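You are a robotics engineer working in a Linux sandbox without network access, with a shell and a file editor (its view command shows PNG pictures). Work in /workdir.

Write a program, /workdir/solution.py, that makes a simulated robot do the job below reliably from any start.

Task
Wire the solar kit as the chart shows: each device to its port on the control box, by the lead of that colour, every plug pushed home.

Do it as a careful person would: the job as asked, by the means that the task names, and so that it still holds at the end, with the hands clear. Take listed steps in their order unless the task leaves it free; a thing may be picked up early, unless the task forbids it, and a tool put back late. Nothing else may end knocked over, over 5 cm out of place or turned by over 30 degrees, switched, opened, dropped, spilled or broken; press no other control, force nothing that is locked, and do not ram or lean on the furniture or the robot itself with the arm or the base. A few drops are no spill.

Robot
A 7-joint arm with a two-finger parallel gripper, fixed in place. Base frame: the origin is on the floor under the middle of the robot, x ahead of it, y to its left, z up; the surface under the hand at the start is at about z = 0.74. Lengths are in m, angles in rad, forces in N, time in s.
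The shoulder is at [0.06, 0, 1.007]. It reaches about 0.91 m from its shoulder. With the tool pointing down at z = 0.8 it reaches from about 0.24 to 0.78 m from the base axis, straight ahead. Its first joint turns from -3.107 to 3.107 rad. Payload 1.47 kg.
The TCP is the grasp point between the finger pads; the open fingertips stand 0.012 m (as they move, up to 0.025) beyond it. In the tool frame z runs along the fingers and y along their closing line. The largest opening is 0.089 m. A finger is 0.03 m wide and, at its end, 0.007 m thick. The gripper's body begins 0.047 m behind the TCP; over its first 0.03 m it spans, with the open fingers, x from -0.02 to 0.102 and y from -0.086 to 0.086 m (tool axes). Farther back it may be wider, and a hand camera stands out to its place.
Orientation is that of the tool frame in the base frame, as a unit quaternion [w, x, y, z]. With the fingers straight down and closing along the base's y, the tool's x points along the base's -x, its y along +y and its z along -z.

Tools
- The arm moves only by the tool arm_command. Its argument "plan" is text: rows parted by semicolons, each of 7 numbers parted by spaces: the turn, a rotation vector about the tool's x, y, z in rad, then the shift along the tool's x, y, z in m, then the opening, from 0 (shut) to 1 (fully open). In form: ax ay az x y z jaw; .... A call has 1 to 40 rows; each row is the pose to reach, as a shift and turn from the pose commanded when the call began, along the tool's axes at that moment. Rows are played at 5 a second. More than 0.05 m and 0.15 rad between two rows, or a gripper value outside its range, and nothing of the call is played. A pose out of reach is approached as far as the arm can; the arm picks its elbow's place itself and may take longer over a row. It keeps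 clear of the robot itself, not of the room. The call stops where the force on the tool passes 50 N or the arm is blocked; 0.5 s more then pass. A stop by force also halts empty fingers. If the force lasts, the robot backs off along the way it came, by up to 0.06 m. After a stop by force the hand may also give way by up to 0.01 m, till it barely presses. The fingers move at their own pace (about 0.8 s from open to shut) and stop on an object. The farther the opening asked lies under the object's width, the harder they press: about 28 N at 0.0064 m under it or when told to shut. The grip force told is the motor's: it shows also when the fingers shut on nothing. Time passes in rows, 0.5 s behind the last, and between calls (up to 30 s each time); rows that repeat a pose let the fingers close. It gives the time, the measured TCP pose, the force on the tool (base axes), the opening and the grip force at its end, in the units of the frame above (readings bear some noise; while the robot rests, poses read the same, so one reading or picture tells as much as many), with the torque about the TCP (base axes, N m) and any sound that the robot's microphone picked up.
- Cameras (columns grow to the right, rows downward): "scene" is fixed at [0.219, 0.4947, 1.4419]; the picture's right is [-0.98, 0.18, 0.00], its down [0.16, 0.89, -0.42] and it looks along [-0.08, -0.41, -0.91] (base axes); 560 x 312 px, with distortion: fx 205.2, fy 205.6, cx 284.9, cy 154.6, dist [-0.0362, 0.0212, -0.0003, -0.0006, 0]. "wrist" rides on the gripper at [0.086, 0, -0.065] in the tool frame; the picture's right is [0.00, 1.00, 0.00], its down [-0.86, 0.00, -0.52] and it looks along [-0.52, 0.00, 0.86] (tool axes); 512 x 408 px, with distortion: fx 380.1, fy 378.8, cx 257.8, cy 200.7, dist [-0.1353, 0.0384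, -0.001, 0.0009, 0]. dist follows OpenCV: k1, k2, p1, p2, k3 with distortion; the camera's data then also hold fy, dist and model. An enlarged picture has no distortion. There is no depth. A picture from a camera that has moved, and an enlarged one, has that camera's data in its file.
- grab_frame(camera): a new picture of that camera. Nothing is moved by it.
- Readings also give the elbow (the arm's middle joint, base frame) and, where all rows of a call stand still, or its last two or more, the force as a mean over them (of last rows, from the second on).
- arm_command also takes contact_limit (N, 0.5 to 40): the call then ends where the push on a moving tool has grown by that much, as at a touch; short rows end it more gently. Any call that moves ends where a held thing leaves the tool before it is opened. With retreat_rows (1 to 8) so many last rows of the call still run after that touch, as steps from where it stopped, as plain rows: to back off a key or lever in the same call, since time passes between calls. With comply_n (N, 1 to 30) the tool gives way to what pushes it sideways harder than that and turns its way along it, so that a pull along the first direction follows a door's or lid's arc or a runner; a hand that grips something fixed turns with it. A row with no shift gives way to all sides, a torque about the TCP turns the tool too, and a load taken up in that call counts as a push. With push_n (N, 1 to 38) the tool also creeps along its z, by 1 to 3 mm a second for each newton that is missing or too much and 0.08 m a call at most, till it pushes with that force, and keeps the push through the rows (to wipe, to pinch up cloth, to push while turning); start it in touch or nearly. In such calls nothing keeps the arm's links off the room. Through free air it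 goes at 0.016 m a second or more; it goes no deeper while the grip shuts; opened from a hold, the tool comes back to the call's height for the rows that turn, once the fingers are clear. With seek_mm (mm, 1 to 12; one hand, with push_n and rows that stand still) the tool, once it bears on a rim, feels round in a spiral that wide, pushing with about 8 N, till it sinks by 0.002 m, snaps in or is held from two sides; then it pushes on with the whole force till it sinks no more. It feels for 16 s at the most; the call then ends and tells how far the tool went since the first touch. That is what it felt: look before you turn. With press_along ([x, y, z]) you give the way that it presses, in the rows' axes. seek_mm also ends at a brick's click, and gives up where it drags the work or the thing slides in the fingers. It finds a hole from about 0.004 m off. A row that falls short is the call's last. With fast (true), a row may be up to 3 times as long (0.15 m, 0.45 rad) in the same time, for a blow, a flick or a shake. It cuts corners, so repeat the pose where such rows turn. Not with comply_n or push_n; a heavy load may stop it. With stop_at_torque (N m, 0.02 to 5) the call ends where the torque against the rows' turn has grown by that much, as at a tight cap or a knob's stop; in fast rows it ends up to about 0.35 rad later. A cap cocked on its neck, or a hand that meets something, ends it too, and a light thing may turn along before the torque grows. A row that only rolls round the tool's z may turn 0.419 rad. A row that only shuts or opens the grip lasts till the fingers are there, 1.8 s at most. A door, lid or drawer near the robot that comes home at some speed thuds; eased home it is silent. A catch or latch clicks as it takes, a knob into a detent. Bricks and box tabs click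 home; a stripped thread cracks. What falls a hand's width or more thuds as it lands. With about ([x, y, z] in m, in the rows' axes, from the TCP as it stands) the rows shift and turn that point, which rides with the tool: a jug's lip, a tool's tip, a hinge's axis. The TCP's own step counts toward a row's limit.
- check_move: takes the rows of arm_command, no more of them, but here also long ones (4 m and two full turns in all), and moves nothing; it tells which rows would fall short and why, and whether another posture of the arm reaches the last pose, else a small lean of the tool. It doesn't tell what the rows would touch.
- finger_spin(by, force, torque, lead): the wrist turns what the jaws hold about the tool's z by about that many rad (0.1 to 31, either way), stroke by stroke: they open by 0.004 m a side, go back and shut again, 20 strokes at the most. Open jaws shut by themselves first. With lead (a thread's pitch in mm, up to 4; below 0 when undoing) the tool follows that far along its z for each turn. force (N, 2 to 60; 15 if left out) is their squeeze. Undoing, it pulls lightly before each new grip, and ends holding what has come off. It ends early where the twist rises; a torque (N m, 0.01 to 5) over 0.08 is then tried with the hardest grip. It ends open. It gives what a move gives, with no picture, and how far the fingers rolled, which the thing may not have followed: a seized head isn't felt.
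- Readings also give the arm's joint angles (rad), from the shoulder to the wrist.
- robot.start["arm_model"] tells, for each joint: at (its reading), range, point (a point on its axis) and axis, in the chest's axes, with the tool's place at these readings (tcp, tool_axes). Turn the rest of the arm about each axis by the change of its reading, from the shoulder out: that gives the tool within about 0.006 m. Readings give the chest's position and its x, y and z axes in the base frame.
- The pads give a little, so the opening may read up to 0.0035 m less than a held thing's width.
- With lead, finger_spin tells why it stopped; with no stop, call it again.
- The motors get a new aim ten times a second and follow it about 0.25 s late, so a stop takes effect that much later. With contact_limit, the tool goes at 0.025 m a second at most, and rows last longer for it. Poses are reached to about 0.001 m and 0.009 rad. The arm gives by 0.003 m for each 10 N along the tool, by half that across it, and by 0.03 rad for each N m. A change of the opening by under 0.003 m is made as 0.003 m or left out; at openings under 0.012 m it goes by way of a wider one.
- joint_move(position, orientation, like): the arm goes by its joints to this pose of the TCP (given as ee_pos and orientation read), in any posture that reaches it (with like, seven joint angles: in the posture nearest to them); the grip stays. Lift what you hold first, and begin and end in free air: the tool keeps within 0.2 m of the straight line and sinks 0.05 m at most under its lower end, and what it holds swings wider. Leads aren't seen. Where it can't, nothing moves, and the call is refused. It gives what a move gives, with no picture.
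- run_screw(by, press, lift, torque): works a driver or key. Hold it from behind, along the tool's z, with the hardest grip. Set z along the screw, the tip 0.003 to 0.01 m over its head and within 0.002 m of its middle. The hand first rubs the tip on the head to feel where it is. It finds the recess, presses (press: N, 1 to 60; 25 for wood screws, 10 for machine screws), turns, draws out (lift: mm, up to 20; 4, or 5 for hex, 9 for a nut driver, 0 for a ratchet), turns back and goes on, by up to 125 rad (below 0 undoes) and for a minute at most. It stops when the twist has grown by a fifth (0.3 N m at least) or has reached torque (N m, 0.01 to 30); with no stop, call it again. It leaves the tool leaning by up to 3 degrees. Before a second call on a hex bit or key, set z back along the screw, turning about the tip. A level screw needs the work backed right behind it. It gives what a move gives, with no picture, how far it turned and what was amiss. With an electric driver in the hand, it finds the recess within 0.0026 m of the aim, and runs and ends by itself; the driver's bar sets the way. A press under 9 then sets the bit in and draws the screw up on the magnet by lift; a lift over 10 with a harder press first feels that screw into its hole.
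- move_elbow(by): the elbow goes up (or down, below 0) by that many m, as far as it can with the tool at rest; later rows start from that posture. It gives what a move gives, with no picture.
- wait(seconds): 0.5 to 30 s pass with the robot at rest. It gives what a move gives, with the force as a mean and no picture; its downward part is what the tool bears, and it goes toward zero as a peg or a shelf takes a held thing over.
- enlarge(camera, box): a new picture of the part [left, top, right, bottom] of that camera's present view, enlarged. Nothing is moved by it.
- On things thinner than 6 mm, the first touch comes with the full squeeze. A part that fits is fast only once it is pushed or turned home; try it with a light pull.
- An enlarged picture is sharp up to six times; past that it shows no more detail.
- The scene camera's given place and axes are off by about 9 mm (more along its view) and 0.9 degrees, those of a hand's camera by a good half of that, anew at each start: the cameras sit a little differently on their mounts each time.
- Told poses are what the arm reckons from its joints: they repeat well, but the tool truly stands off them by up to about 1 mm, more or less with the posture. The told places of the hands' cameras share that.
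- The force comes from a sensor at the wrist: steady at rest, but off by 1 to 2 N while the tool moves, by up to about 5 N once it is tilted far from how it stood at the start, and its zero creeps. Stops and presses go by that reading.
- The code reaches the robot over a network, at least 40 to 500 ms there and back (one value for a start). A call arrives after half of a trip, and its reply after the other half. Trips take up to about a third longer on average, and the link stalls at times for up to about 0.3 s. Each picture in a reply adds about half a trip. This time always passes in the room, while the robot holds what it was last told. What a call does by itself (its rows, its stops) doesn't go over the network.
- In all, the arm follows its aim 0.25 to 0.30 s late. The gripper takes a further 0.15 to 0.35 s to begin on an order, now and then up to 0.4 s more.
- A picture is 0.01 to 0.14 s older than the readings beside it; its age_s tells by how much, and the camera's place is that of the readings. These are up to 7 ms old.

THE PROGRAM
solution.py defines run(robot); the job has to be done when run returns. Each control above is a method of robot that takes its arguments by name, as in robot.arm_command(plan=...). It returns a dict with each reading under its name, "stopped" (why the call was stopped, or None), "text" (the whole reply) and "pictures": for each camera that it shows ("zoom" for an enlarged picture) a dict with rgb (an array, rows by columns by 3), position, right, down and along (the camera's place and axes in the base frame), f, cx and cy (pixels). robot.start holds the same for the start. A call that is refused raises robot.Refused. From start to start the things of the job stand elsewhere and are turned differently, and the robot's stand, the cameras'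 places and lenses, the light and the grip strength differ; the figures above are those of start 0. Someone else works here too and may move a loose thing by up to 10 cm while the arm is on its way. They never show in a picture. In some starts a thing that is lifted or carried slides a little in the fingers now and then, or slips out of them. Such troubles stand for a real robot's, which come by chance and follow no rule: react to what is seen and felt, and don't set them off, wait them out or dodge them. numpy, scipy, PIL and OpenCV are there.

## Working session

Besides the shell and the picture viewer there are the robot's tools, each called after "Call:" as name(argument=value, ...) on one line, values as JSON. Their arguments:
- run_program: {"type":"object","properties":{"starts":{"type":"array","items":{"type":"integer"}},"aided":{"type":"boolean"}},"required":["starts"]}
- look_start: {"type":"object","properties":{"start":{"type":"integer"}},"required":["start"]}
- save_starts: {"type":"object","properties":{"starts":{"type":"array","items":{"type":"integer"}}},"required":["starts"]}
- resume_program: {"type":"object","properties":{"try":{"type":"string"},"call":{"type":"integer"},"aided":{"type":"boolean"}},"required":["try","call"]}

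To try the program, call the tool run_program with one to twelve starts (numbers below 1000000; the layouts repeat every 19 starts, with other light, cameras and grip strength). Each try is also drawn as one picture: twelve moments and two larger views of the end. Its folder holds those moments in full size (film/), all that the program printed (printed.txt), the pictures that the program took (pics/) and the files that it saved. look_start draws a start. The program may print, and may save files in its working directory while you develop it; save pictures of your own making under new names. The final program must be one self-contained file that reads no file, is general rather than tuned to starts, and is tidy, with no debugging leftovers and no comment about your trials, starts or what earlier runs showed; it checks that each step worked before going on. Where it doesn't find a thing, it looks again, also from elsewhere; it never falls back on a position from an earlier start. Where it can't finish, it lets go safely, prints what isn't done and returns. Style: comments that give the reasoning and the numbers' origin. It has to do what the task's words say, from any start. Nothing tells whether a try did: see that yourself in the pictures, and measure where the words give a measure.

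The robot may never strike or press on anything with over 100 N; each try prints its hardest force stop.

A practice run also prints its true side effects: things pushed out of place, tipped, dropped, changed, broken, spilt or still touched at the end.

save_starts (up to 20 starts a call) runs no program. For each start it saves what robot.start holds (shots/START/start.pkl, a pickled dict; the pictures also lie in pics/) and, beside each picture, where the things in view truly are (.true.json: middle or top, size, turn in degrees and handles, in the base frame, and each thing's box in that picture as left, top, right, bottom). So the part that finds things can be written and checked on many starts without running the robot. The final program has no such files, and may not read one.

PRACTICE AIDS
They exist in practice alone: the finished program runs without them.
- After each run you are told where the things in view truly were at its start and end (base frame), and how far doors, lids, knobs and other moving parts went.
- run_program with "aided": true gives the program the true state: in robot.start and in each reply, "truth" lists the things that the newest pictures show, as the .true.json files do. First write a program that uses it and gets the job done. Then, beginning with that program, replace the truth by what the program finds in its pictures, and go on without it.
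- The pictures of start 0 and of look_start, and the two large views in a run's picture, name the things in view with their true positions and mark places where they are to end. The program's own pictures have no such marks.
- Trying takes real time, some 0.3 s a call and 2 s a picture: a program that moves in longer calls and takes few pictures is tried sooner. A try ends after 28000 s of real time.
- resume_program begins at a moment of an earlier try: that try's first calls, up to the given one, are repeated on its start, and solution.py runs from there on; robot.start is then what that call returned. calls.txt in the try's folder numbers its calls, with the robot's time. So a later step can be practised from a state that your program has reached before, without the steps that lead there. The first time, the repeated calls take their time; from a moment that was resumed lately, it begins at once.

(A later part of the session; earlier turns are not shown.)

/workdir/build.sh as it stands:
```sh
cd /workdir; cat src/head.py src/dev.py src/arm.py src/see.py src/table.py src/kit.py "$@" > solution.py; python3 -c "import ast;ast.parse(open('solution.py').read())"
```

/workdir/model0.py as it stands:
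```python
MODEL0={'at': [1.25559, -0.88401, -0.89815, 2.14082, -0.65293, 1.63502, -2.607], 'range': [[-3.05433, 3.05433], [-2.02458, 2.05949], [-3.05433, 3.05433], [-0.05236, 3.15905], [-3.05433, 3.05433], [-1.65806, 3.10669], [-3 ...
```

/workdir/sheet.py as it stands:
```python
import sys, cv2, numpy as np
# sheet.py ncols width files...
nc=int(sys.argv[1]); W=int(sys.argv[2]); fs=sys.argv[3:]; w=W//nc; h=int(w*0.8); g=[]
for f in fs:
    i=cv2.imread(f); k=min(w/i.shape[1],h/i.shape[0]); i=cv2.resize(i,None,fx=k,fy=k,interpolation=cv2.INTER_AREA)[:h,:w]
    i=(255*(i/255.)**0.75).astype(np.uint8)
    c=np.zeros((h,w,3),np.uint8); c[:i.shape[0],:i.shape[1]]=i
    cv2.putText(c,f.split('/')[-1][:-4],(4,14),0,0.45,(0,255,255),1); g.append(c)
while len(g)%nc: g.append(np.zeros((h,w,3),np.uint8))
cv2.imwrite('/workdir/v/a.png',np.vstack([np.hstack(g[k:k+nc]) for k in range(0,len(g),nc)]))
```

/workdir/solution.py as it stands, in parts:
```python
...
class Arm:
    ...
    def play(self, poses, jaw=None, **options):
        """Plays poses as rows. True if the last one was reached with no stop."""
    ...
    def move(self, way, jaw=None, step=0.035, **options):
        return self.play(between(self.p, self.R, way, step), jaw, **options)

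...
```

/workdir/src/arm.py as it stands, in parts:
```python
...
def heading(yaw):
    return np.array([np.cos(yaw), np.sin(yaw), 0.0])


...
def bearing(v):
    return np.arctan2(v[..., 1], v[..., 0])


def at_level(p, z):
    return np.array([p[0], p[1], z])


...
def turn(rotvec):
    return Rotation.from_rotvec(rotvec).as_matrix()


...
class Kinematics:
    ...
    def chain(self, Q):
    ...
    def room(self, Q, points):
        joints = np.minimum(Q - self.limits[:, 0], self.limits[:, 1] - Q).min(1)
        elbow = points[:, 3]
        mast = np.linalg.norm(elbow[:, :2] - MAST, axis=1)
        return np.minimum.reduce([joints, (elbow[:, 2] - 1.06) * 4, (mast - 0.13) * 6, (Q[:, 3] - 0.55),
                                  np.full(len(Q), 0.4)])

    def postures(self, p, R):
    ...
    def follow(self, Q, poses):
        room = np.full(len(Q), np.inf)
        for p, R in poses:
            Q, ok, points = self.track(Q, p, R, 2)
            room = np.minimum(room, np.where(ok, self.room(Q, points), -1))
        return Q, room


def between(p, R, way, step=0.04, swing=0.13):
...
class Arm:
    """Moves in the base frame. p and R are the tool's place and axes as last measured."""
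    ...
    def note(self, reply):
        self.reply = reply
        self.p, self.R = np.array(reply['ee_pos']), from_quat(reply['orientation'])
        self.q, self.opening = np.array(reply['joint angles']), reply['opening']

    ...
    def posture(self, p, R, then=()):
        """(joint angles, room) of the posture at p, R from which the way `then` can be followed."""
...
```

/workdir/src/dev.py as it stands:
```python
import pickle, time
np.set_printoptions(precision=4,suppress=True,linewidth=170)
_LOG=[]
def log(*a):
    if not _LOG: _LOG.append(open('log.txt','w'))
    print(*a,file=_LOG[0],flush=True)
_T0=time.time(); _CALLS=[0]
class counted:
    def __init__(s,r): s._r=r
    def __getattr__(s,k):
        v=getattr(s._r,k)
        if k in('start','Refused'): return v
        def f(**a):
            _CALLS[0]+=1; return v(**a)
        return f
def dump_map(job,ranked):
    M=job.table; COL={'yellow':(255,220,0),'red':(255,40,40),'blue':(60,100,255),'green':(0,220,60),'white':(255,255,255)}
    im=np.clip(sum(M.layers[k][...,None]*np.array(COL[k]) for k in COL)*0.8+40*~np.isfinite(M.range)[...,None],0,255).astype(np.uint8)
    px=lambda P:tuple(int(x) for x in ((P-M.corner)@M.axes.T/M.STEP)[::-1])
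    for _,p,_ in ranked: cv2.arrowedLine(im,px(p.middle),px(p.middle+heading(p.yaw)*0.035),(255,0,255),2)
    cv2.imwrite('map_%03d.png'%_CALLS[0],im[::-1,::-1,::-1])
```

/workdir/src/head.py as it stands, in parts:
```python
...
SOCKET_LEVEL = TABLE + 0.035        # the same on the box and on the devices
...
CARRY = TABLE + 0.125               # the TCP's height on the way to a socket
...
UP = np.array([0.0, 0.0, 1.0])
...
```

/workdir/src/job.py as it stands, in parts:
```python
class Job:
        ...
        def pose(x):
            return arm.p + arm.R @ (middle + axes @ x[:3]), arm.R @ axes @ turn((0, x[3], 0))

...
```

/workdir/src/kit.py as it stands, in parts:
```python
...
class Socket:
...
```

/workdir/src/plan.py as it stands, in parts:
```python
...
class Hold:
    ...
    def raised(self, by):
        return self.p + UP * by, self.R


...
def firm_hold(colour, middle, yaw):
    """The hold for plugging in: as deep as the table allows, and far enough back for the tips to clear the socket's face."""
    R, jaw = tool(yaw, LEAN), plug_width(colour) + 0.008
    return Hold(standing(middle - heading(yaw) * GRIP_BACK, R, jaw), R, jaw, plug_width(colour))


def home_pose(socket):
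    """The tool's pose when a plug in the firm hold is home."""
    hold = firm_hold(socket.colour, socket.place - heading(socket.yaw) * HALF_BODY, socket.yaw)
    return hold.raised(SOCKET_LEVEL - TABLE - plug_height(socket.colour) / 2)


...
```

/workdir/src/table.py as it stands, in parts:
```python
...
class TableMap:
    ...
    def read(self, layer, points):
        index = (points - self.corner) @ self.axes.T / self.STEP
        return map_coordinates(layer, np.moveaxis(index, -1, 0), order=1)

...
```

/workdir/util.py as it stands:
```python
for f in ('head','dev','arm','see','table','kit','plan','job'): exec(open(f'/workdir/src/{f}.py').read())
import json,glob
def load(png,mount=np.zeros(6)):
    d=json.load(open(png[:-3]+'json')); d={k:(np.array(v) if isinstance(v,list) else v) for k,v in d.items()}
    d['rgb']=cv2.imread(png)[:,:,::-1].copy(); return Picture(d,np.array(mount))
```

```bash
cd /workdir; grep -v "^   [a-z]* [12] \[\|ports\|^  fit" runs/018_start0/log.txt | cut -c1-170 | head -90; tail -1 runs/018_start0/log.txt
```

```text
box 0.9544521596675248 [0.5599 0.1267 0.775 ] -0.15563067305025496
  device solar panel [0.0003 0.2913] 0.84
  device round lamp [-0.0003  0.1712] 0.94
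  device tube lamp [ 0.0003 -0.1697] 0.97
  device desk fan [-0.0002 -0.2797] 0.95
  device radio [-0.0005 -0.4087] 0.88
>> plug in green [-0.0989  0.0255] FAN port t 48.9 call 32 real 34
    fit [-0.0008  0.002  -0.    ] mismatch 0.06 call 35
      stop: stopped in row 7: the force on the tool changed by as much as was aske [-0.0002  0.0005  0.0035] [ 0.  -0.2  0.7]
    lowered 0.0005 [ 0.  -0.2  0.7]
    opening 0.0131
  measure FAN port [('0.93', 'dark', array([0.0002, 0.0004, 0.    ]))]
    fit [-0.0018 -0.0002 -0.0003  0.0411] mismatch 0.23 call 43
      stop: stopped in row 3: it sank and bears again, or is held from two sides;  [ 0.0169 -0.0021  0.0003] [ 0.3 -0.2 -0.3]
    insert True [0.0052 0.0005 0.0004] [ 0.3 -0.2 -0.3] stopped in row 3: it sank and bears again, or is held from two sides; the commanded pose is now the measured one
    fit [-0.0003  0.0004] mismatch 0.06 call 49
>> plug in green [-0.1501  0.0011] desk fan t 95.4 call 58 real 98
    fit [-0.0003  0.0016 -0.0061] mismatch 0.06 call 61
      stop: stopped in row 7: the force on the tool changed by as much as was aske [-0.0004  0.0005  0.0036] [ 0.  -0.4  0.9]
    lowered 0.0006 [ 0.  -0.4  0.9]
    opening 0.0131
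  measure desk fan [('0.56', 'teal', array([0.0003, 0.0018, 0.    ]))]
    fit [ 0.0057 -0.0008 -0.0046  0.0072] mismatch 0.33 call 69
      stop: stopped in row 3: it sank and bears again, or is held from two sides;  [ 0.0107 -0.0004 -0.0029] [ 0.4 -0.1 -0.3]
    insert False [-0.0009  0.0001 -0.0029] [ 0.4 -0.1 -0.3] stopped in row 3: it sank and bears again, or is held from two sides; the commanded pose is now the measured o
    fit [0.0054 0.0001] mismatch 0.10 call 75
>> plug in yellow [-0.0781  0.0927] solar panel t 147.2 call 82 real 179
    fit [ 0.0007  0.0035 -0.012 ] mismatch 0.06 call 85
      stop: stopped in row 6: the force on the tool changed by as much as was aske [0.0001 0.0011 0.0037] [0.2 0.  0.7]
    lowered 0.0007 [0.2 0.  0.7]
    opening 0.0128
  measure solar panel [('0.96', 'dark', array([0.0004, 0.0009, 0.    ]))]
    fit [-0.0048  0.0002 -0.0003  0.0403] mismatch 0.18 call 93
      stop: stopped in row 3: it sank and bears again, or is held from two sides;  [ 0.0119  0.0015 -0.0007] [-0.2 -0.3  0.3]
    insert False [ 0.0003  0.0014 -0.0003] [-0.2 -0.3  0.3] stopped in row 3: it sank and bears again, or is held from two sides; the commanded pose is now the measured o
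    fit [-0.0068 -0.    ] mismatch 0.21 call 99
>> plug in yellow [-0.1358  0.1417] SOLAR port t 200.0 call 106 real 250
    fit [ 0.0003  0.0008 -0.0084] mismatch 0.04 call 109
      stop: stopped in row 7: the force on the tool changed by as much as was aske [-0.0007  0.0004  0.0034] [-0.1 -0.3  0.8]
    lowered 0.0004 [-0.1 -0.3  0.8]
    opening 0.0128
  measure SOLAR port [('0.87', 'dark', array([-0.0009,  0.0002,  0.    ]))]
    fit [-0.0065  0.0004  0.0005  0.0269] mismatch 0.21 call 117
      stop: stopped in row 3: it sank and bears again, or is held from two sides;  [ 0.0153 -0.0012  0.0023] [ 0.5 -0.3 -1. ]
    insert True [0.0037 0.0014 0.0026] [ 0.5 -0.3 -1. ] stopped in row 3: it sank and bears again, or is held from two sides; the commanded pose is now the measured one
    fit [-0.0061  0.0001] mismatch 0.21 call 123
>> plug in white [-0.1247 -0.0997] radio t 245.3 call 130 real 307
    fit [-0.0007  0.003   0.0323] mismatch 0.12 call 135
      stop: stopped in row 7: the force on the tool changed by as much as was aske [-0.0006 -0.001   0.003 ] [ 0.2 -0.6  1. ]
    lowered -0.0000 [ 0.2 -0.6  1. ]
    opening 0.0168
  measure radio [('0.61', 'brown', array([-0.0005,  0.001 ,  0.    ]))]
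    fit [ 0.0208 -0.0022 -0.0135 -0.    ] mismatch 0.50 call 143
      stop: stopped in row 3: it sank and bears again, or is held from two sides;  [ 0.0173 -0.0002  0.0025] [-0.1 -0.1 -0.3]
    insert True [0.0057 0.0002 0.0034] [-0.1 -0.1 -0.3] stopped in row 3: it sank and bears again, or is held from two sides; the commanded pose is now the measured one
    fit [-0.0007  0.0005] mismatch 0.14 call 149
>> move by body white [-0.1699 -0.0889]  t 310.3 call 158 real 422
    lowered 0.0044 [ 0.2 -0.2  0.2]
    opening 0.0173
>> plug in white [-0.2421 -0.1581] USB port t 351.6 call 177 real 468
      reach [ 0.3101 -0.042   0.8483] room 0.05 [ 1.7636  0.9066 -2.1574  2.8269  1.0103  1.3474  0.5889]
    fit [0.0011 0.0055 0.0009] mismatch 0.11 call 182
      stop: stopped in row 7: the force on the tool changed by as much as was aske [ 0.0006 -0.0003  0.0032] [ 0.3 -0.4  0.6]
    lowered 0.0002 [ 0.3 -0.4  0.6]
    opening 0.0173
  measure USB port [('0.68', None, array([ 0.0013, -0.0008,  0.    ]))]
    fit [ 0.0105 -0.0017 -0.0076  0.1075] mismatch 0.23 call 190
      stop: stopped in row 3: it sank and bears again, or is held from two sides;  [ 0.0265 -0.0091  0.0044] [ 0.8 -1.7 -0.8]
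    insert True [ 0.015  -0.0043  0.004 ] [ 0.8 -1.7 -0.8] stopped in row 3: it sank and bears again, or is held from two sides; the commanded pose is now the measured on
    fit [-0.0077 -0.0043] mismatch 0.11 call 196
>> plug in blue [-0.2192 -0.0464] LAMP 2 port t 417.7 call 205 real 586
    fit [ 0.      0.0019 -0.0072] mismatch 0.05 call 208
      stop: stopped in row 7: the force on the tool changed by as much as was aske [0.0002 0.0008 0.0035] [ 0.4 -0.2  0.9]
    lowered 0.0005 [ 0.4 -0.2  0.9]
    opening 0.0128
  measure LAMP 2 port [('0.55', 'dark', array([ 0.0032, -0.0038,  0.    ]))]
    fit [ 0.002   0.0005 -0.0027  0.    ] mismatch 0.22 call 216
      stop: stopped in row 3: it sank and bears again, or is held from two sides;  [ 0.0119 -0.0018 -0.0014] [ 0.  -0.1  0. ]
    insert False [ 0.0002  0.0005 -0.001 ] [ 0.  -0.1  0. ] stopped in row 3: it sank and bears again, or is held from two sides; the commanded pose is now the measured o
    fit [0.0054 0.0003] mismatch 0.03 call 222
>> plug in blue [-0.265  -0.0739] tube lamp t 466.3 call 229 real 652
    fit [0.0005 0.0022 0.0016] mismatch 0.05 call 232
      stop: stopped in row 7: the force on the tool changed by as much as was aske [0.0003 0.     0.0034] [ 0.1 -0.1  1. ]
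    lowered 0.0004 [ 0.1 -0.1  1. ]
    opening 0.0131
  measure tube lamp [('0.67', 'pale', array([0.0001, 0.0018, 0.    ]))]
    fit [ 0.0027 -0.0002 -0.0033  0.0103] mismatch 0.22 call 240
      stop: stopped in row 3: it sank and bears again, or is held from two sides;  [ 0.0116  0.0005 -0.002 ] [ 0.1  0.3 -0.3]
    insert False [-0.0008  0.0006 -0.0019] [ 0.1  0.3 -0.3] stopped in row 3: it sank and bears again, or is held from two sides; the commanded pose is now the measured o
    fit [0.0049 0.0007] mismatch 0.05 call 246
END ['LAMP 1 port', 'round lamp'] real 1508
```

```bash
cd /workdir && cat > lg.sh <<'E'
# lg.sh run from to
grep -v "^   [a-z]* [12] \[\|ports\|^  fit\|the force on the tool changed by.*[ -]0\.[0-9] *\]$\|it sank and bears.*\]$\|^  device" runs/$1/log.txt | sed 's/stopped in row [0-9]*: //; s/; the commanded pose.*//; s/array(//; s/  */ /g; s/it sank and bears again, or is held from two sides/sank/' | cut -c1-150 | sed -n "${2:-1},${3:-400}p"
E
sh lg.sh 018_start0 | sed -n '/plug in red/,$p' | head -40; echo; grep ">>\|check\|DOUBT\|insert" runs/018_start14/log.txt | sed 's/stopped in row.*//' | cut -c1-110 | head -60
```

```text
>> plug in white [-0.0741 -0.183 ] radio t 59.7 call 32 real 38
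>> plug in white [-0.0744 -0.1809] radio t 78.0 call 42 real 48
    insert False [ 0.002  -0.0001  0.0041] [-0.7 -0.4 -0.6] 
>> plug in white [-0.123  -0.2897] USB port t 138.2 call 66 real 118
    insert True [0.0022 0.001  0.0028] [-0.5 -0.3 -0.3] 
>> plug in green [-0.0767  0.0397] FAN port t 213.2 call 96 real 201
    insert False [-0.0022  0.0007 -0.0035] [-1.4 -0.4 -0.4] 
>> drag green [-0.1424 -0.0855]  t 275.3 call 122 real 270
>> move by cord green [-0.1476 -0.0797]  t 320.4 call 140 real 334
>> plug in green [-0.1554 -0.1386] desk fan t 374.9 call 162 real 384
    insert False [-0.0028  0.0004  0.0065] [-0.7 -0.5 -0.2] 
>> plug in yellow [-0.0783 -0.0918] solar panel t 445.1 call 188 real 473
    insert True [ 0.0046  0.0005 -0.    ] [-1.2 -0.1  0.4] 
>> plug in yellow [-0.1893 -0.1434] SOLAR port t 515.0 call 212 real 598
    insert True [0.0041 0.001  0.0016] [-0.8  0.2 -0.7] 
>> drag red [-0.2136 -0.2234]  t 576.9 call 236 real 683
>> drag red [-0.1692 -0.2596]  t 626.4 call 254 real 735
>> move by cord blue [-0.1875 -0.0831]  t 674.0 call 274 real 795
>> plug in blue [-0.1777 -0.0392] LAMP 2 port t 713.5 call 292 real 831
    insert False [-0.0009  0.0011 -0.0012] [-0.8 -1.1  0.4] 
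>> plug in blue [-0.2128 -0.0864] tube lamp t 776.9 call 318 real 899
    insert True [ 0.0044  0.0012 -0.0007] [-0.3 -0.5 -0.2] 
>> drag red [-0.217  -0.2751]  t 840.2 call 342 real 978
>> move by body red [-0.1231 -0.2245]  t 892.8 call 362 real 1035
>> move by body red [-0.1351 -0.2571]  t 936.7 call 381 real 1116
>> move by body red [-0.1203 -0.2721]  t 979.7 call 400 real 1155
>> move by body red [-0.1115 -0.2437]  t 1022.3 call 419 real 1190
>> move by body red [-0.0988 -0.26  ]  t 1065.2 call 438 real 1226
>> move by cord red [-0.0988 -0.2393]  t 1108.1 call 457 real 1261
>> move by body red [-0.1062 -0.1807]  t 1157.6 call 479 real 1309
>> move by body red [-0.098  -0.2195]  t 1201.3 call 498 real 1356
>> drag red [-0.0976 -0.2402]  t 1244.1 call 517 real 1389
>> drag red [-0.2944 -0.2069]  t 1291.7 call 537 real 1449
>> move by body red [-0.2614 -0.2807]  t 1342.6 call 555 real 1494
>> drag red [-0.1126 -0.1796]  t 1387.8 call 572 real 1538
>> drag red [-0.1191 -0.1866]  t 1434.4 call 592 real 1600
>> move by body red [-0.1502 -0.2254]  t 1480.8 call 612 real 1662
>> drag red [-0.1171 -0.2415]  t 1524.4 call 631 real 1706
```

```bash
cd /workdir && grep ">>" runs/018_start0/log.txt | tail -21 | cut -c1-70 | head -8; grep "^   red" runs/018_start0/log.txt | head -12 | tail -4; cat > maps.py <<'E'
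import sys,glob,cv2,numpy as np
# maps.py run first count [cols]
fs=sorted(glob.glob(f'/workdir/runs/{sys.argv[1]}/map_*.png'),key=lambda f:int(f.split('_')[-1][:-4]))[int(sys.argv[2]):][:int(sys.argv[3])]; nc=int(sys.argv[4]) if len(sys.argv)>4 else 3
g=[]
for f in fs:
    i=cv2.resize(cv2.imread(f)[:,40:960],None,fx=0.6,fy=0.6,interpolation=cv2.INTER_AREA); cv2.putText(i,f.split('_')[-1][:-4],(4,16),0,0.55,(0,255,255),1); i[-1]=90; i[:,-1]=90; g.append(i)
while len(g)%nc: g.append(g[0]*0)
cv2.imwrite('/workdir/v/a.png',np.vstack([np.hstack(g[k:k+nc]) for k in range(0,len(g),nc)]))
E
python3 maps.py 018_start14 0 18
```

```text
>> drag red [-0.1835 -0.1377]  t 516.1 call 255 real 736
>> drag red [-0.1527 -0.2289]  t 565.8 call 277 real 813
>> move by body red [-0.2289 -0.1955]  t 618.4 call 299 real 875
>> move by body red [-0.2345 -0.215 ]  t 658.0 call 320 real 908
>> move by cord red [-0.229  -0.2173]  t 702.8 call 341 real 945
>> move by body red [-0.2191 -0.2253]  t 742.6 call 361 real 980
>> drag red [-0.2361 -0.2156]  t 782.6 call 382 real 1011
>> move by body red [-0.2124 -0.2576]  t 824.4 call 402 real 1055
   red 2 [(-0.208, -0.18, 2.2, 1.42), (-0.183, -0.134, 1.8, 1.41)]
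   red 2 [(-0.184, -0.138, 1.8, 1.42), (-0.208, -0.181, 2.2, 1.4)]
   red 2 [(-0.208, -0.144, 1.9, 1.42), (-0.153, -0.229, 1.0, 1.19)]
   red 2 [(-0.193, -0.149, 1.8, 1.42), (-0.229, -0.196, 1.1, 1.4)]
```

View /workdir/v/a.png

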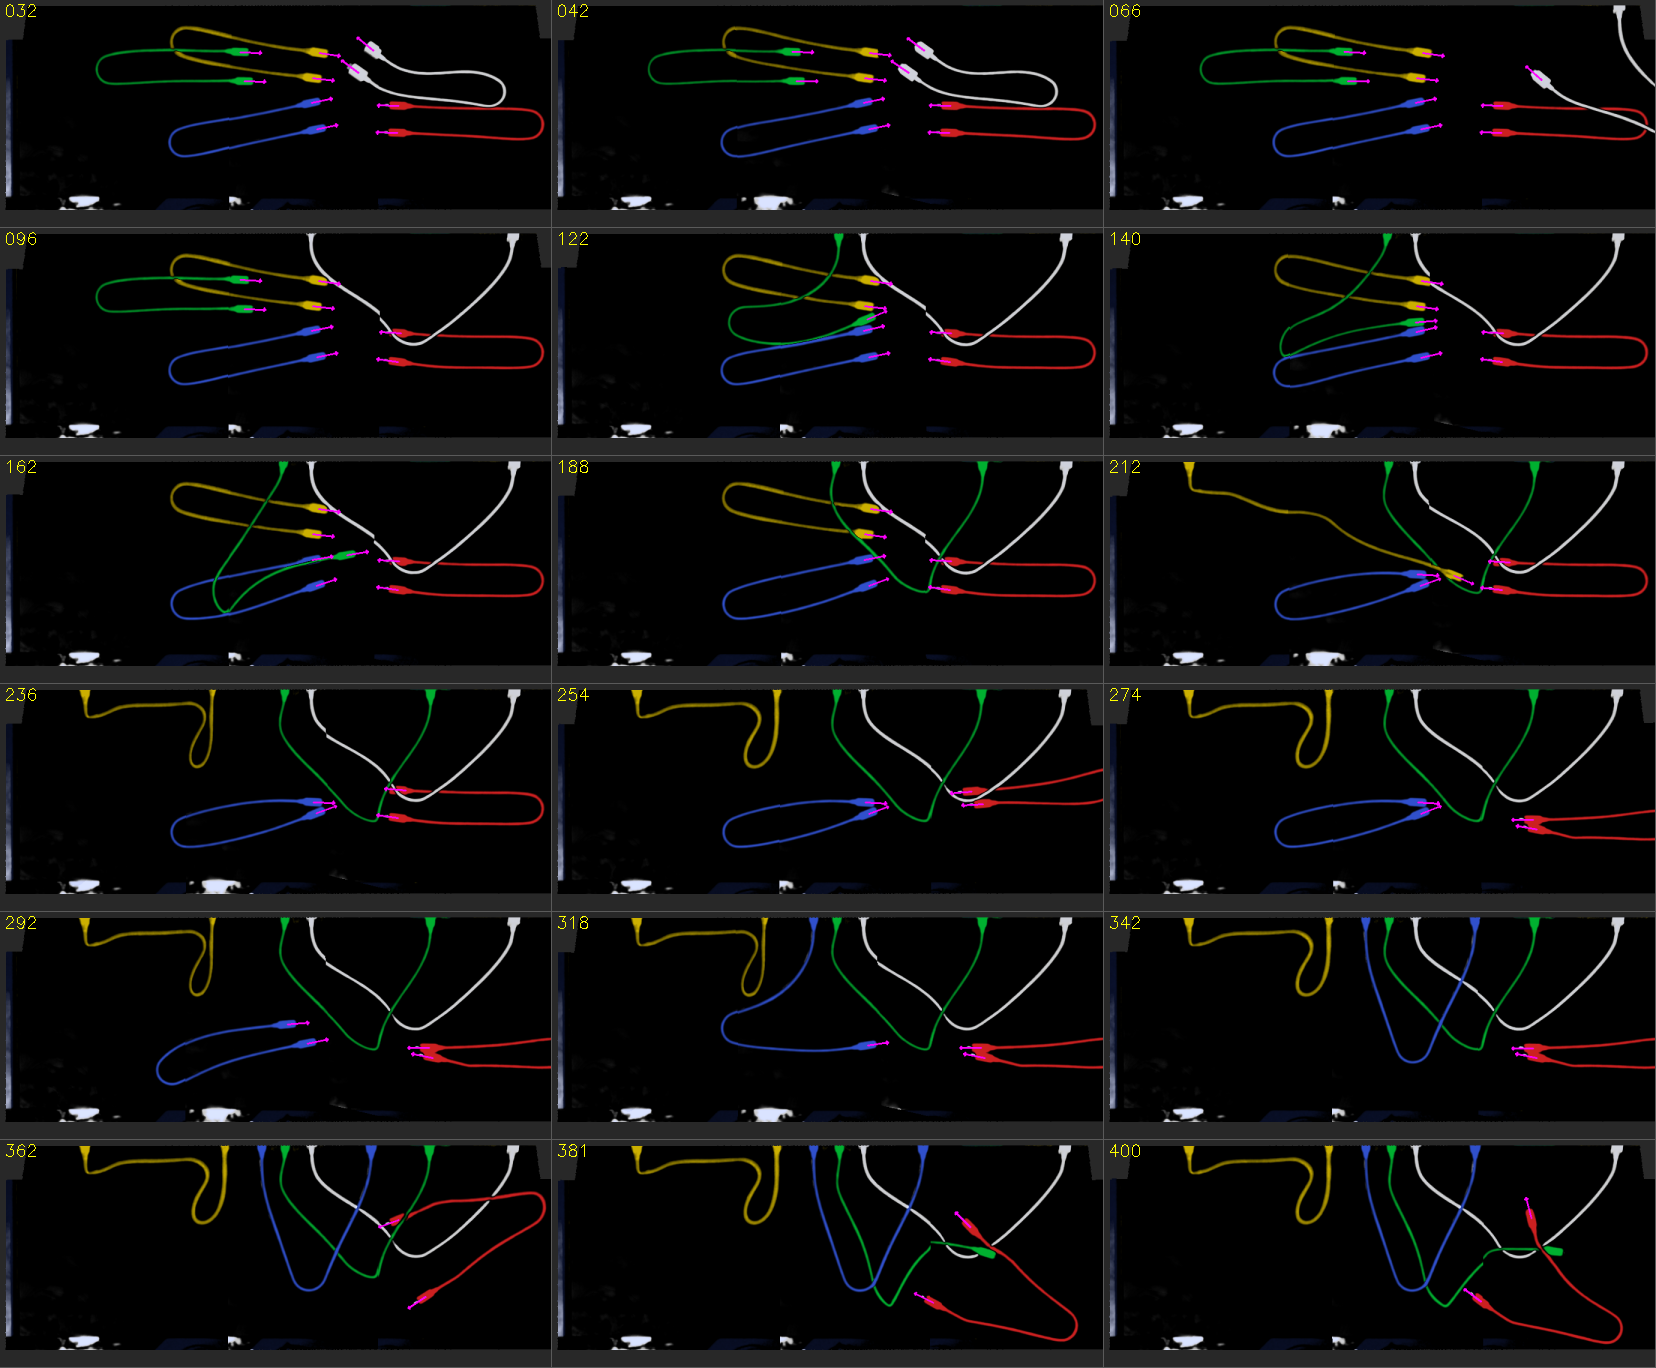

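```bash
cd /workdir && cat > t14.py <<'E'
exec(open('util.py').read())
np.set_printoptions(precision=2)
class R0: start=pickle.load(open('shots/0/start.pkl','rb'))
arm=Arm(R0); 
for name,plugxy,pyaw,sock,syaw in (('0 port',(0.368,-0.096),1.8+0.0,(0.564,0.164),-0.164),('0 round',(0.368,-0.096),1.8,(0.537,0.30),0.0),('14 port',(0.381,0.176),0.79+1.55,(0.353,0.516),0.76),('14 round',(0.381,0.176),0.79+1.55,(0.257,0.61),0.79)):
    s=Socket('x','red',np.array([*sock,SOCKET_LEVEL]),syaw); home,R=home_pose(s); hold=firm_hold('red',np.array([*plugxy,0.7465]),pyaw)
    way=[hold.raised(0.08),hold.raised(0),(at_level(hold.p,CARRY),hold.R),(at_level(home-heading(syaw)*0.06,CARRY),R),(home,R)]
    t0=time.time(); q,room=arm.posture(*way[0],way[1:]); print(name,'delta %.2f'%(syaw-bearing(home)),'room %.2f'%room,q,'%.2fs'%(time.time()-t0))
    Q=arm.kin.postures(*way[0]); Qe,rm=arm.kin.follow(Q,between(*way[0],way[1:]))
    k=np.argsort(-rm)[:2]; print(rm[k],Qe[k])
    Q=arm.kin.postures(home,R); rm=arm.kin.room(Q,arm.kin.chain(Q)[3]); B=Q[:,6]>0
    print('  at home B:',rm[B].max() if B.any() else None, Q[B][rm[B].argmax()] if B.any() else '')
print(arm.kin.limits.T)
E
python3 t14.py
```

```text
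0 port delta -0.47 room 0.01 [ 1.26  0.62 -1.8   2.48  0.83  1.26  0.23] 0.06s
[ 0.01 -0.05] [[ 1.74  1.36 -1.5   2.21  1.54  1.1   2.83]
 [ 1.73  1.24 -1.44  2.21  1.47  0.99  2.83]]
  at home B: None 
0 round delta -0.53 room -0.21 [ 1.26  0.62 -1.8   2.48  0.83  1.26  0.23] 0.06s
[-0.21 -0.21] [[-1.41 -0.84  2.01  2.11  1.02  0.61  3.13]
 [ 1.74  0.85 -1.15  2.1   1.04  0.63  3.12]]
  at home B: None 
14 port delta -0.22 room -0.14 [ 2.8   0.06 -2.47  2.46  0.4   0.9   0.86] 0.06s
[-0.14 -0.24] [[ 1.93  0.65 -0.85  2.06  0.81  0.46  2.94]
 [-1.16 -0.69  2.24  2.05  0.88  0.5   2.89]]
  at home B: 0.04762306047191578 [ 1.87  0.61 -0.78  2.07  0.72  0.43  3.  ]
14 round delta -0.40 room -0.38 [-0.27 -0.06  0.6   2.46  0.39  0.9   0.86] 0.06s
[-0.38 -0.39] [[-1.09 -0.79  2.31  1.83  0.72  0.57  3.23]
 [ 2.06  0.79 -0.83  1.83  0.72  0.57  3.23]]
  at home B: None 
[[-3.05 -2.02 -3.05 -0.05 -3.05 -1.66 -3.05]
 [ 3.05  2.06  3.05  3.16  3.05  3.11  3.05]]
```

```bash
cd /workdir && cut -c1-150 model0.py | head -5; sed -n '69,74p' runs/018_start0/calls.txt | cut -c1-100; cat > ex14.py <<'E'


def run(robot):
    robot.start.update(MODEL0)
    arm = Arm(robot); arm.jaw = 0
    p0, R = arm.p, arm.R
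    yaw = bearing(-R[:, 0]); n = heading(yaw); A = turn(UP * yaw)
    def tr():
        T=[t for t in robot.grab_frame(camera='wrist')['truth'] if 'plug' in t['name']]
        t=min(T,key=lambda t:np.linalg.norm(np.array(t['centre'])-arm.p)); log('   truth rel TCP',(np.array(t['centre'])-arm.p)@A,t['tilt'],t['yaw'])
    tr()
    for k in range(14):
        d=R.T@n*0.0015
        arm.note(robot.arm_command(plan=';'.join(['0 0 0 %f %f %f 0'%tuple(d)]*3)))
        log(k,(arm.p-p0)@A*1e3,np.round(np.array(arm.reply['ft_force'])@A,1),'snap' in arm.reply['text'],arm.opening)
        if k in(6,9): tr()
    tr()
E
python3 - <<'E'
import pickle
d=pickle.load(open('/workdir/shots/0/start.pkl','rb'))
open('/workdir/m0.py','w').write('MODEL0=%r\n'%{k:d[k] for k in ('arm_model','chest position','chest axes')})
E
grep -c array m0.py; sh build.sh m0.py ex14.py
```

```text
MODEL0={'at': [1.25559, -0.88401, -0.89815, 2.14082, -0.65293, 1.63502, -2.607], 'range': [[-3.05433, 3.05433], [-2.02458, 2.05949], [-3.05433, 3.0543
69 127.5 s enlarge
70 131.5 s arm_command
71 132.4 s arm_command
72 136.5 s arm_command
73 137.8 s arm_command
74 139.0 s arm_command
0
```

Call:
resume_program(try="018_start0", call=71, aided=true)

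```text
start 0: the program ran to its end; ended at 151 s after 18 calls; force stops 0; side effects: solar green lead a is still touched; picture: runs/019_start0/film.png
truly, at the start (base frame, m): yellow lead middle [0.465, 0.361, 0.742]; yellow plug middle [0.433, 0.226, 0.747], turned 176.0 degrees; yellow plug middle [0.477, 0.222, 0.747], turned 176.0 degrees; red lead middle [0.416, -0.225, 0.743]; red plug middle [0.327, -0.114, 0.747], turned 29.0 degrees; red plug middle [0.368, -0.096, 0.747], turned 32.0 degrees; blue lead middle [0.269, 0.205, 0.742]; blue plug middle [0.293, 0.068, 0.746], turned -161.0 degrees; blue plug middle [0.335, 0.083, 0.746], turned -161.0 degrees; green lead middle [0.491, 0.258, 0.743]; green plug middle [0.411, 0.145, 0.746], turned -168.0 degrees; green plug middle [0.455, 0.155, 0.746], turned -168.0 degrees; white lead middle [0.373, -0.1, 0.743]; white plug middle [0.385, 0.038, 0.745], turned -14.0 degrees; white plug middle [0.429, 0.027, 0.745], turned -14.0 degrees; control box middle [0.613, 0.119, 0.793], turned -99.0 degrees
truly, at the end (base frame, m): yellow lead middle [0.466, 0.362, 0.742]; yellow plug middle [0.43, 0.226, 0.747], turned 174.0 degrees; yellow plug middle [0.478, 0.223, 0.747], turned 175.0 degrees; red lead middle [0.416, -0.225, 0.743]; red plug middle [0.327, -0.114, 0.747], turned 29.0 degrees; red plug middle [0.368, -0.096, 0.747], turned 32.0 degrees; blue lead middle [0.269, 0.205, 0.742]; blue plug middle [0.293, 0.068, 0.746], turned -161.0 degrees; blue plug middle [0.335, 0.083, 0.747], turned -161.0 degrees; green lead middle [0.438, 0.015, 0.753]; green plug middle [0.537, -0.15, 0.772], turned -90.0 degrees; green plug middle [0.539, 0.092, 0.776], turned -99.0 degrees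; white lead middle [0.373, -0.1, 0.743]; white plug middle [0.385, 0.038, 0.745], turned -14.0 degrees; white plug middle [0.429, 0.027, 0.745], turned -14.0 degrees; control box middle [0.613, 0.119, 0.793], turned -99.0 degrees
```

```bash
cd /workdir && cut -c1-120 runs/019_start0/log.txt; ls runs/018_start0/pics | sed -n '1,200p' | grep zoom.png | sed -n '9,22p' | tr '\n' ' '
```

```text
   truth rel TCP [ 0.0127  0.0006 -0.0238] 90 -89.0
0 [ 0.8     0.0009 -0.4   ] [ 0.6 -0.2 -0.1] False 0.0128
1 [ 2.      0.0023 -0.6   ] [-2.1  0.1  0.5] False 0.0131
2 [ 2.1     0.0024 -0.5   ] [-3.8  0.4  0. ] False 0.0131
3 [ 2.1999  0.1025 -0.5   ] [-6.8 -0.5  0.9] False 0.0128
4 [ 2.2997  0.3026 -1.1   ] [-10.6   0.1   1.3] False 0.0128
5 [ 2.6998  0.203  -2.8   ] [-11.6   0.4   0.8] False 0.0128
6 [ 6.8001 -0.0923 -2.1   ] [-6.5  0.2 -0.5] False 0.0128
   truth rel TCP [ 0.0129 -0.0003 -0.0217] 97 -90.0
7 [ 6.9001 -0.0922 -2.4   ] [-9.6 -0.   0.6] False 0.0128
8 [ 7.3002 -0.1918 -2.5   ] [-10.8   0.1  -0.3] False 0.0128
9 [ 7.9002 -0.1911 -2.8   ] [-12.9   0.2  -0.1] False 0.0128
   truth rel TCP [ 0.0118 -0.0002 -0.021 ] 98 -90.0
10 [ 8.4001 -0.0905 -3.6   ] [-15.7   0.4   0.5] False 0.0128
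11 [ 9.0002 -0.1898 -4.1   ] [-16.7  -0.4  -0.2] False 0.0128
12 [ 9.4002 -0.1894 -4.3   ] [-19.9  -0.3   1.5] False 0.0128
13 [ 9.7     0.0109 -4.    ] [-22.1  -0.1   1.1] False 0.0128
   truth rel TCP [ 0.011  -0.0004 -0.0208] 100 -90.0
042_zoom.png 051_zoom.png 052_zoom.png 060_zoom.png 075_zoom.png 084_zoom.png 085_zoom.png 093_zoom.png 104_zoom.png 113_zoom.png 114_zoom.png 121_zoom.png 132_zoom.png 141_zoom.png 
```

```bash
cd /workdir && cat > ex15.py <<'E'


def run(robot):
    robot.start.update(MODEL0)
    arm = Arm(robot); arm.jaw = 0
    p0, R = arm.p, arm.R
    yaw = bearing(-R[:, 0]); n = heading(yaw); A = turn(UP * yaw)
    def tr():
        T=[t for t in robot.grab_frame(camera='wrist')['truth'] if 'plug' in t['name']]
        t=min(T,key=lambda t:np.linalg.norm(np.array(t['centre'])-arm.p)); log('   truth rel TCP',(np.array(t['centre'])-arm.p)@A,t['tilt'],t['yaw'],t['centre'])
    def st(*k): log(*k,np.round((arm.p-p0)@A*1e3,1),np.round(np.array(arm.reply['ft_force'])@A,1),'snap' in arm.reply['text'],arm.reply['t'])
    for y,z in ((0,-3),(0,0),(0,0.7),(0,1.4),(0,2),(0,2.7),(0,3.4),(0,4),(1,2),(2,2),(-1,2),(-2,2)):
        q=p0+A@(-0.002,y*1e-3,z*1e-3)
        arm.move([(arm.p-n*((arm.p-q)@n),R),(q,R)]); arm.move([(q,R)])
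        arm.move([(q+n*0.014,R)],step=0.002,contact_limit=2); st(y,z)
    q=p0+A@(-0.002,0,0.002)
    arm.move([(arm.p-n*((arm.p-q)@n),R),(q,R)]); arm.move([(q,R)]); tr()
    arm.move([(q+n*0.014,R)],step=0.002,contact_limit=2); st('in')
    for k in range(14):
        t=q+n*((arm.p-q)@n+0.0015)
        arm.play([(t,R)]*2); st(k)
        if 'snap' in arm.reply['text']: break
    tr()
E
sh build.sh m0.py ex15.py; sed -i "s/^                log('      stop.*/                pass/" solution.py
```

```text
(no output)
```

Call:
resume_program(try="018_start0", call=71, aided=true)

```text
start 0: the program ran to its end; ended at 186 s after 49 calls; force stops 0; side effects: solar green lead a is still touched; picture: runs/020_start0/film.png
truly, at the start (base frame, m): yellow lead middle [0.465, 0.361, 0.742]; yellow plug middle [0.433, 0.226, 0.747], turned 176.0 degrees; yellow plug middle [0.477, 0.222, 0.747], turned 176.0 degrees; red lead middle [0.416, -0.225, 0.743]; red plug middle [0.327, -0.114, 0.747], turned 29.0 degrees; red plug middle [0.368, -0.096, 0.747], turned 32.0 degrees; blue lead middle [0.269, 0.205, 0.742]; blue plug middle [0.293, 0.068, 0.746], turned -161.0 degrees; blue plug middle [0.335, 0.083, 0.746], turned -161.0 degrees; green lead middle [0.491, 0.258, 0.743]; green plug middle [0.411, 0.145, 0.746], turned -168.0 degrees; green plug middle [0.455, 0.155, 0.746], turned -168.0 degrees; white lead middle [0.373, -0.1, 0.743]; white plug middle [0.385, 0.038, 0.745], turned -14.0 degrees; white plug middle [0.429, 0.027, 0.745], turned -14.0 degrees; control box middle [0.613, 0.119, 0.793], turned -99.0 degrees
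truly, at the end (base frame, m): yellow lead middle [0.466, 0.362, 0.742]; yellow plug middle [0.43, 0.226, 0.747], turned 174.0 degrees; yellow plug middle [0.478, 0.223, 0.747], turned 175.0 degrees; red lead middle [0.416, -0.225, 0.743]; red plug middle [0.327, -0.114, 0.747], turned 29.0 degrees; red plug middle [0.368, -0.096, 0.747], turned 32.0 degrees; blue lead middle [0.269, 0.205, 0.742]; blue plug middle [0.293, 0.068, 0.746], turned -161.0 degrees; blue plug middle [0.335, 0.083, 0.747], turned -161.0 degrees; green lead middle [0.439, 0.014, 0.757]; green plug middle [0.539, -0.15, 0.776], turned -91.0 degrees; green plug middle [0.539, 0.092, 0.776], turned -98.0 degrees; white lead middle [0.373, -0.1, 0.743]; white plug middle [0.385, 0.038, 0.745], turned -14.0 degrees; white plug middle [0.429, 0.027, 0.745], turned -14.0 degrees; control box middle [0.613, 0.119, 0.793], turned -99.0 degrees
```

```bash
cd /workdir && cut -c1-120 runs/020_start0/log.txt
```

```text
0 -3 [ 1.8  1.4 -3. ] [-0.2 -0.  -0.1] False 135.8
0 0 [2.8 0.  0.2] [ 0.6 -0.1  0. ] False 139.2
0 0.7 [ 4.3 -0.2  1.3] [ 1.2 -0.2 -0.6] False 142.7
0 1.4 [3.5 0.  1. ] [ 1.   0.1 -0.4] False 146.3
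0 2 [3.5 0.1 1.9] [ 1.  -0.2 -0.4] False 149.8
0 2.7 [3.8 0.  2.1] [ 2.  -0.4 -1.4] False 153.3
0 3.4 [3.4 0.1 3.3] [ 1.7  0.1 -1.4] False 156.8
0 4 [3.8 0.3 3.9] [ 1.2 -0.2 -0.8] False 160.3
1 2 [2.8 0.7 1.5] [ 0.4 -0.6 -0.6] False 163.8
2 2 [2.8 1.5 1.7] [ 0.4 -0.8 -0.2] False 167.2
-1 2 [ 3.1 -0.8  1.4] [ 0.9  0.9 -0.3] False 170.7
-2 2 [ 1.9 -2.2  1.9] [0.3 0.7 0. ] False 173.9
   truth rel TCP [ 0.0136 -0.0004 -0.0225] 91 -91.0 [0.528, -0.15, 0.776]
in [3.9 0.  1.1] [ 0.4 -0.1 -0.7] False 177.6
0 [ 3.9 -0.3  1.5] [-2.1 -0.2 -1.5] False 178.6
1 [4.9 0.2 1.7] [-3.3 -0.3 -1.9] False 179.7
2 [5.3 0.3 1.7] [-5.6  0.9 -0.9] False 180.7
3 [ 6.1 -0.1  1.9] [-6.7  0.9 -1.5] False 181.7
4 [6.8 0.  1.9] [-8.8  1.  -1.1] False 182.8
5 [7.9 0.2 1.6] [-10.4   0.1  -0.6] False 183.8
6 [9.1 0.  1.8] [-10.4   0.8  -0.3] False 184.9
7 [9.9 0.1 1.9] [-10.8   0.9  -1.6] True 185.9
   truth rel TCP [ 0.0128 -0.0005 -0.0227] 90 -91.0 [0.539, -0.15, 0.776]
```

```bash
cd /workdir && Z=($(ls runs/018_start0/pics/*zoom.png | tail -n +9)); python3 sheet.py 6 1680 ${Z[@]:0:8} ${Z[@]:12:12} ${Z[@]:24:4}
```

```text
(no output)
```

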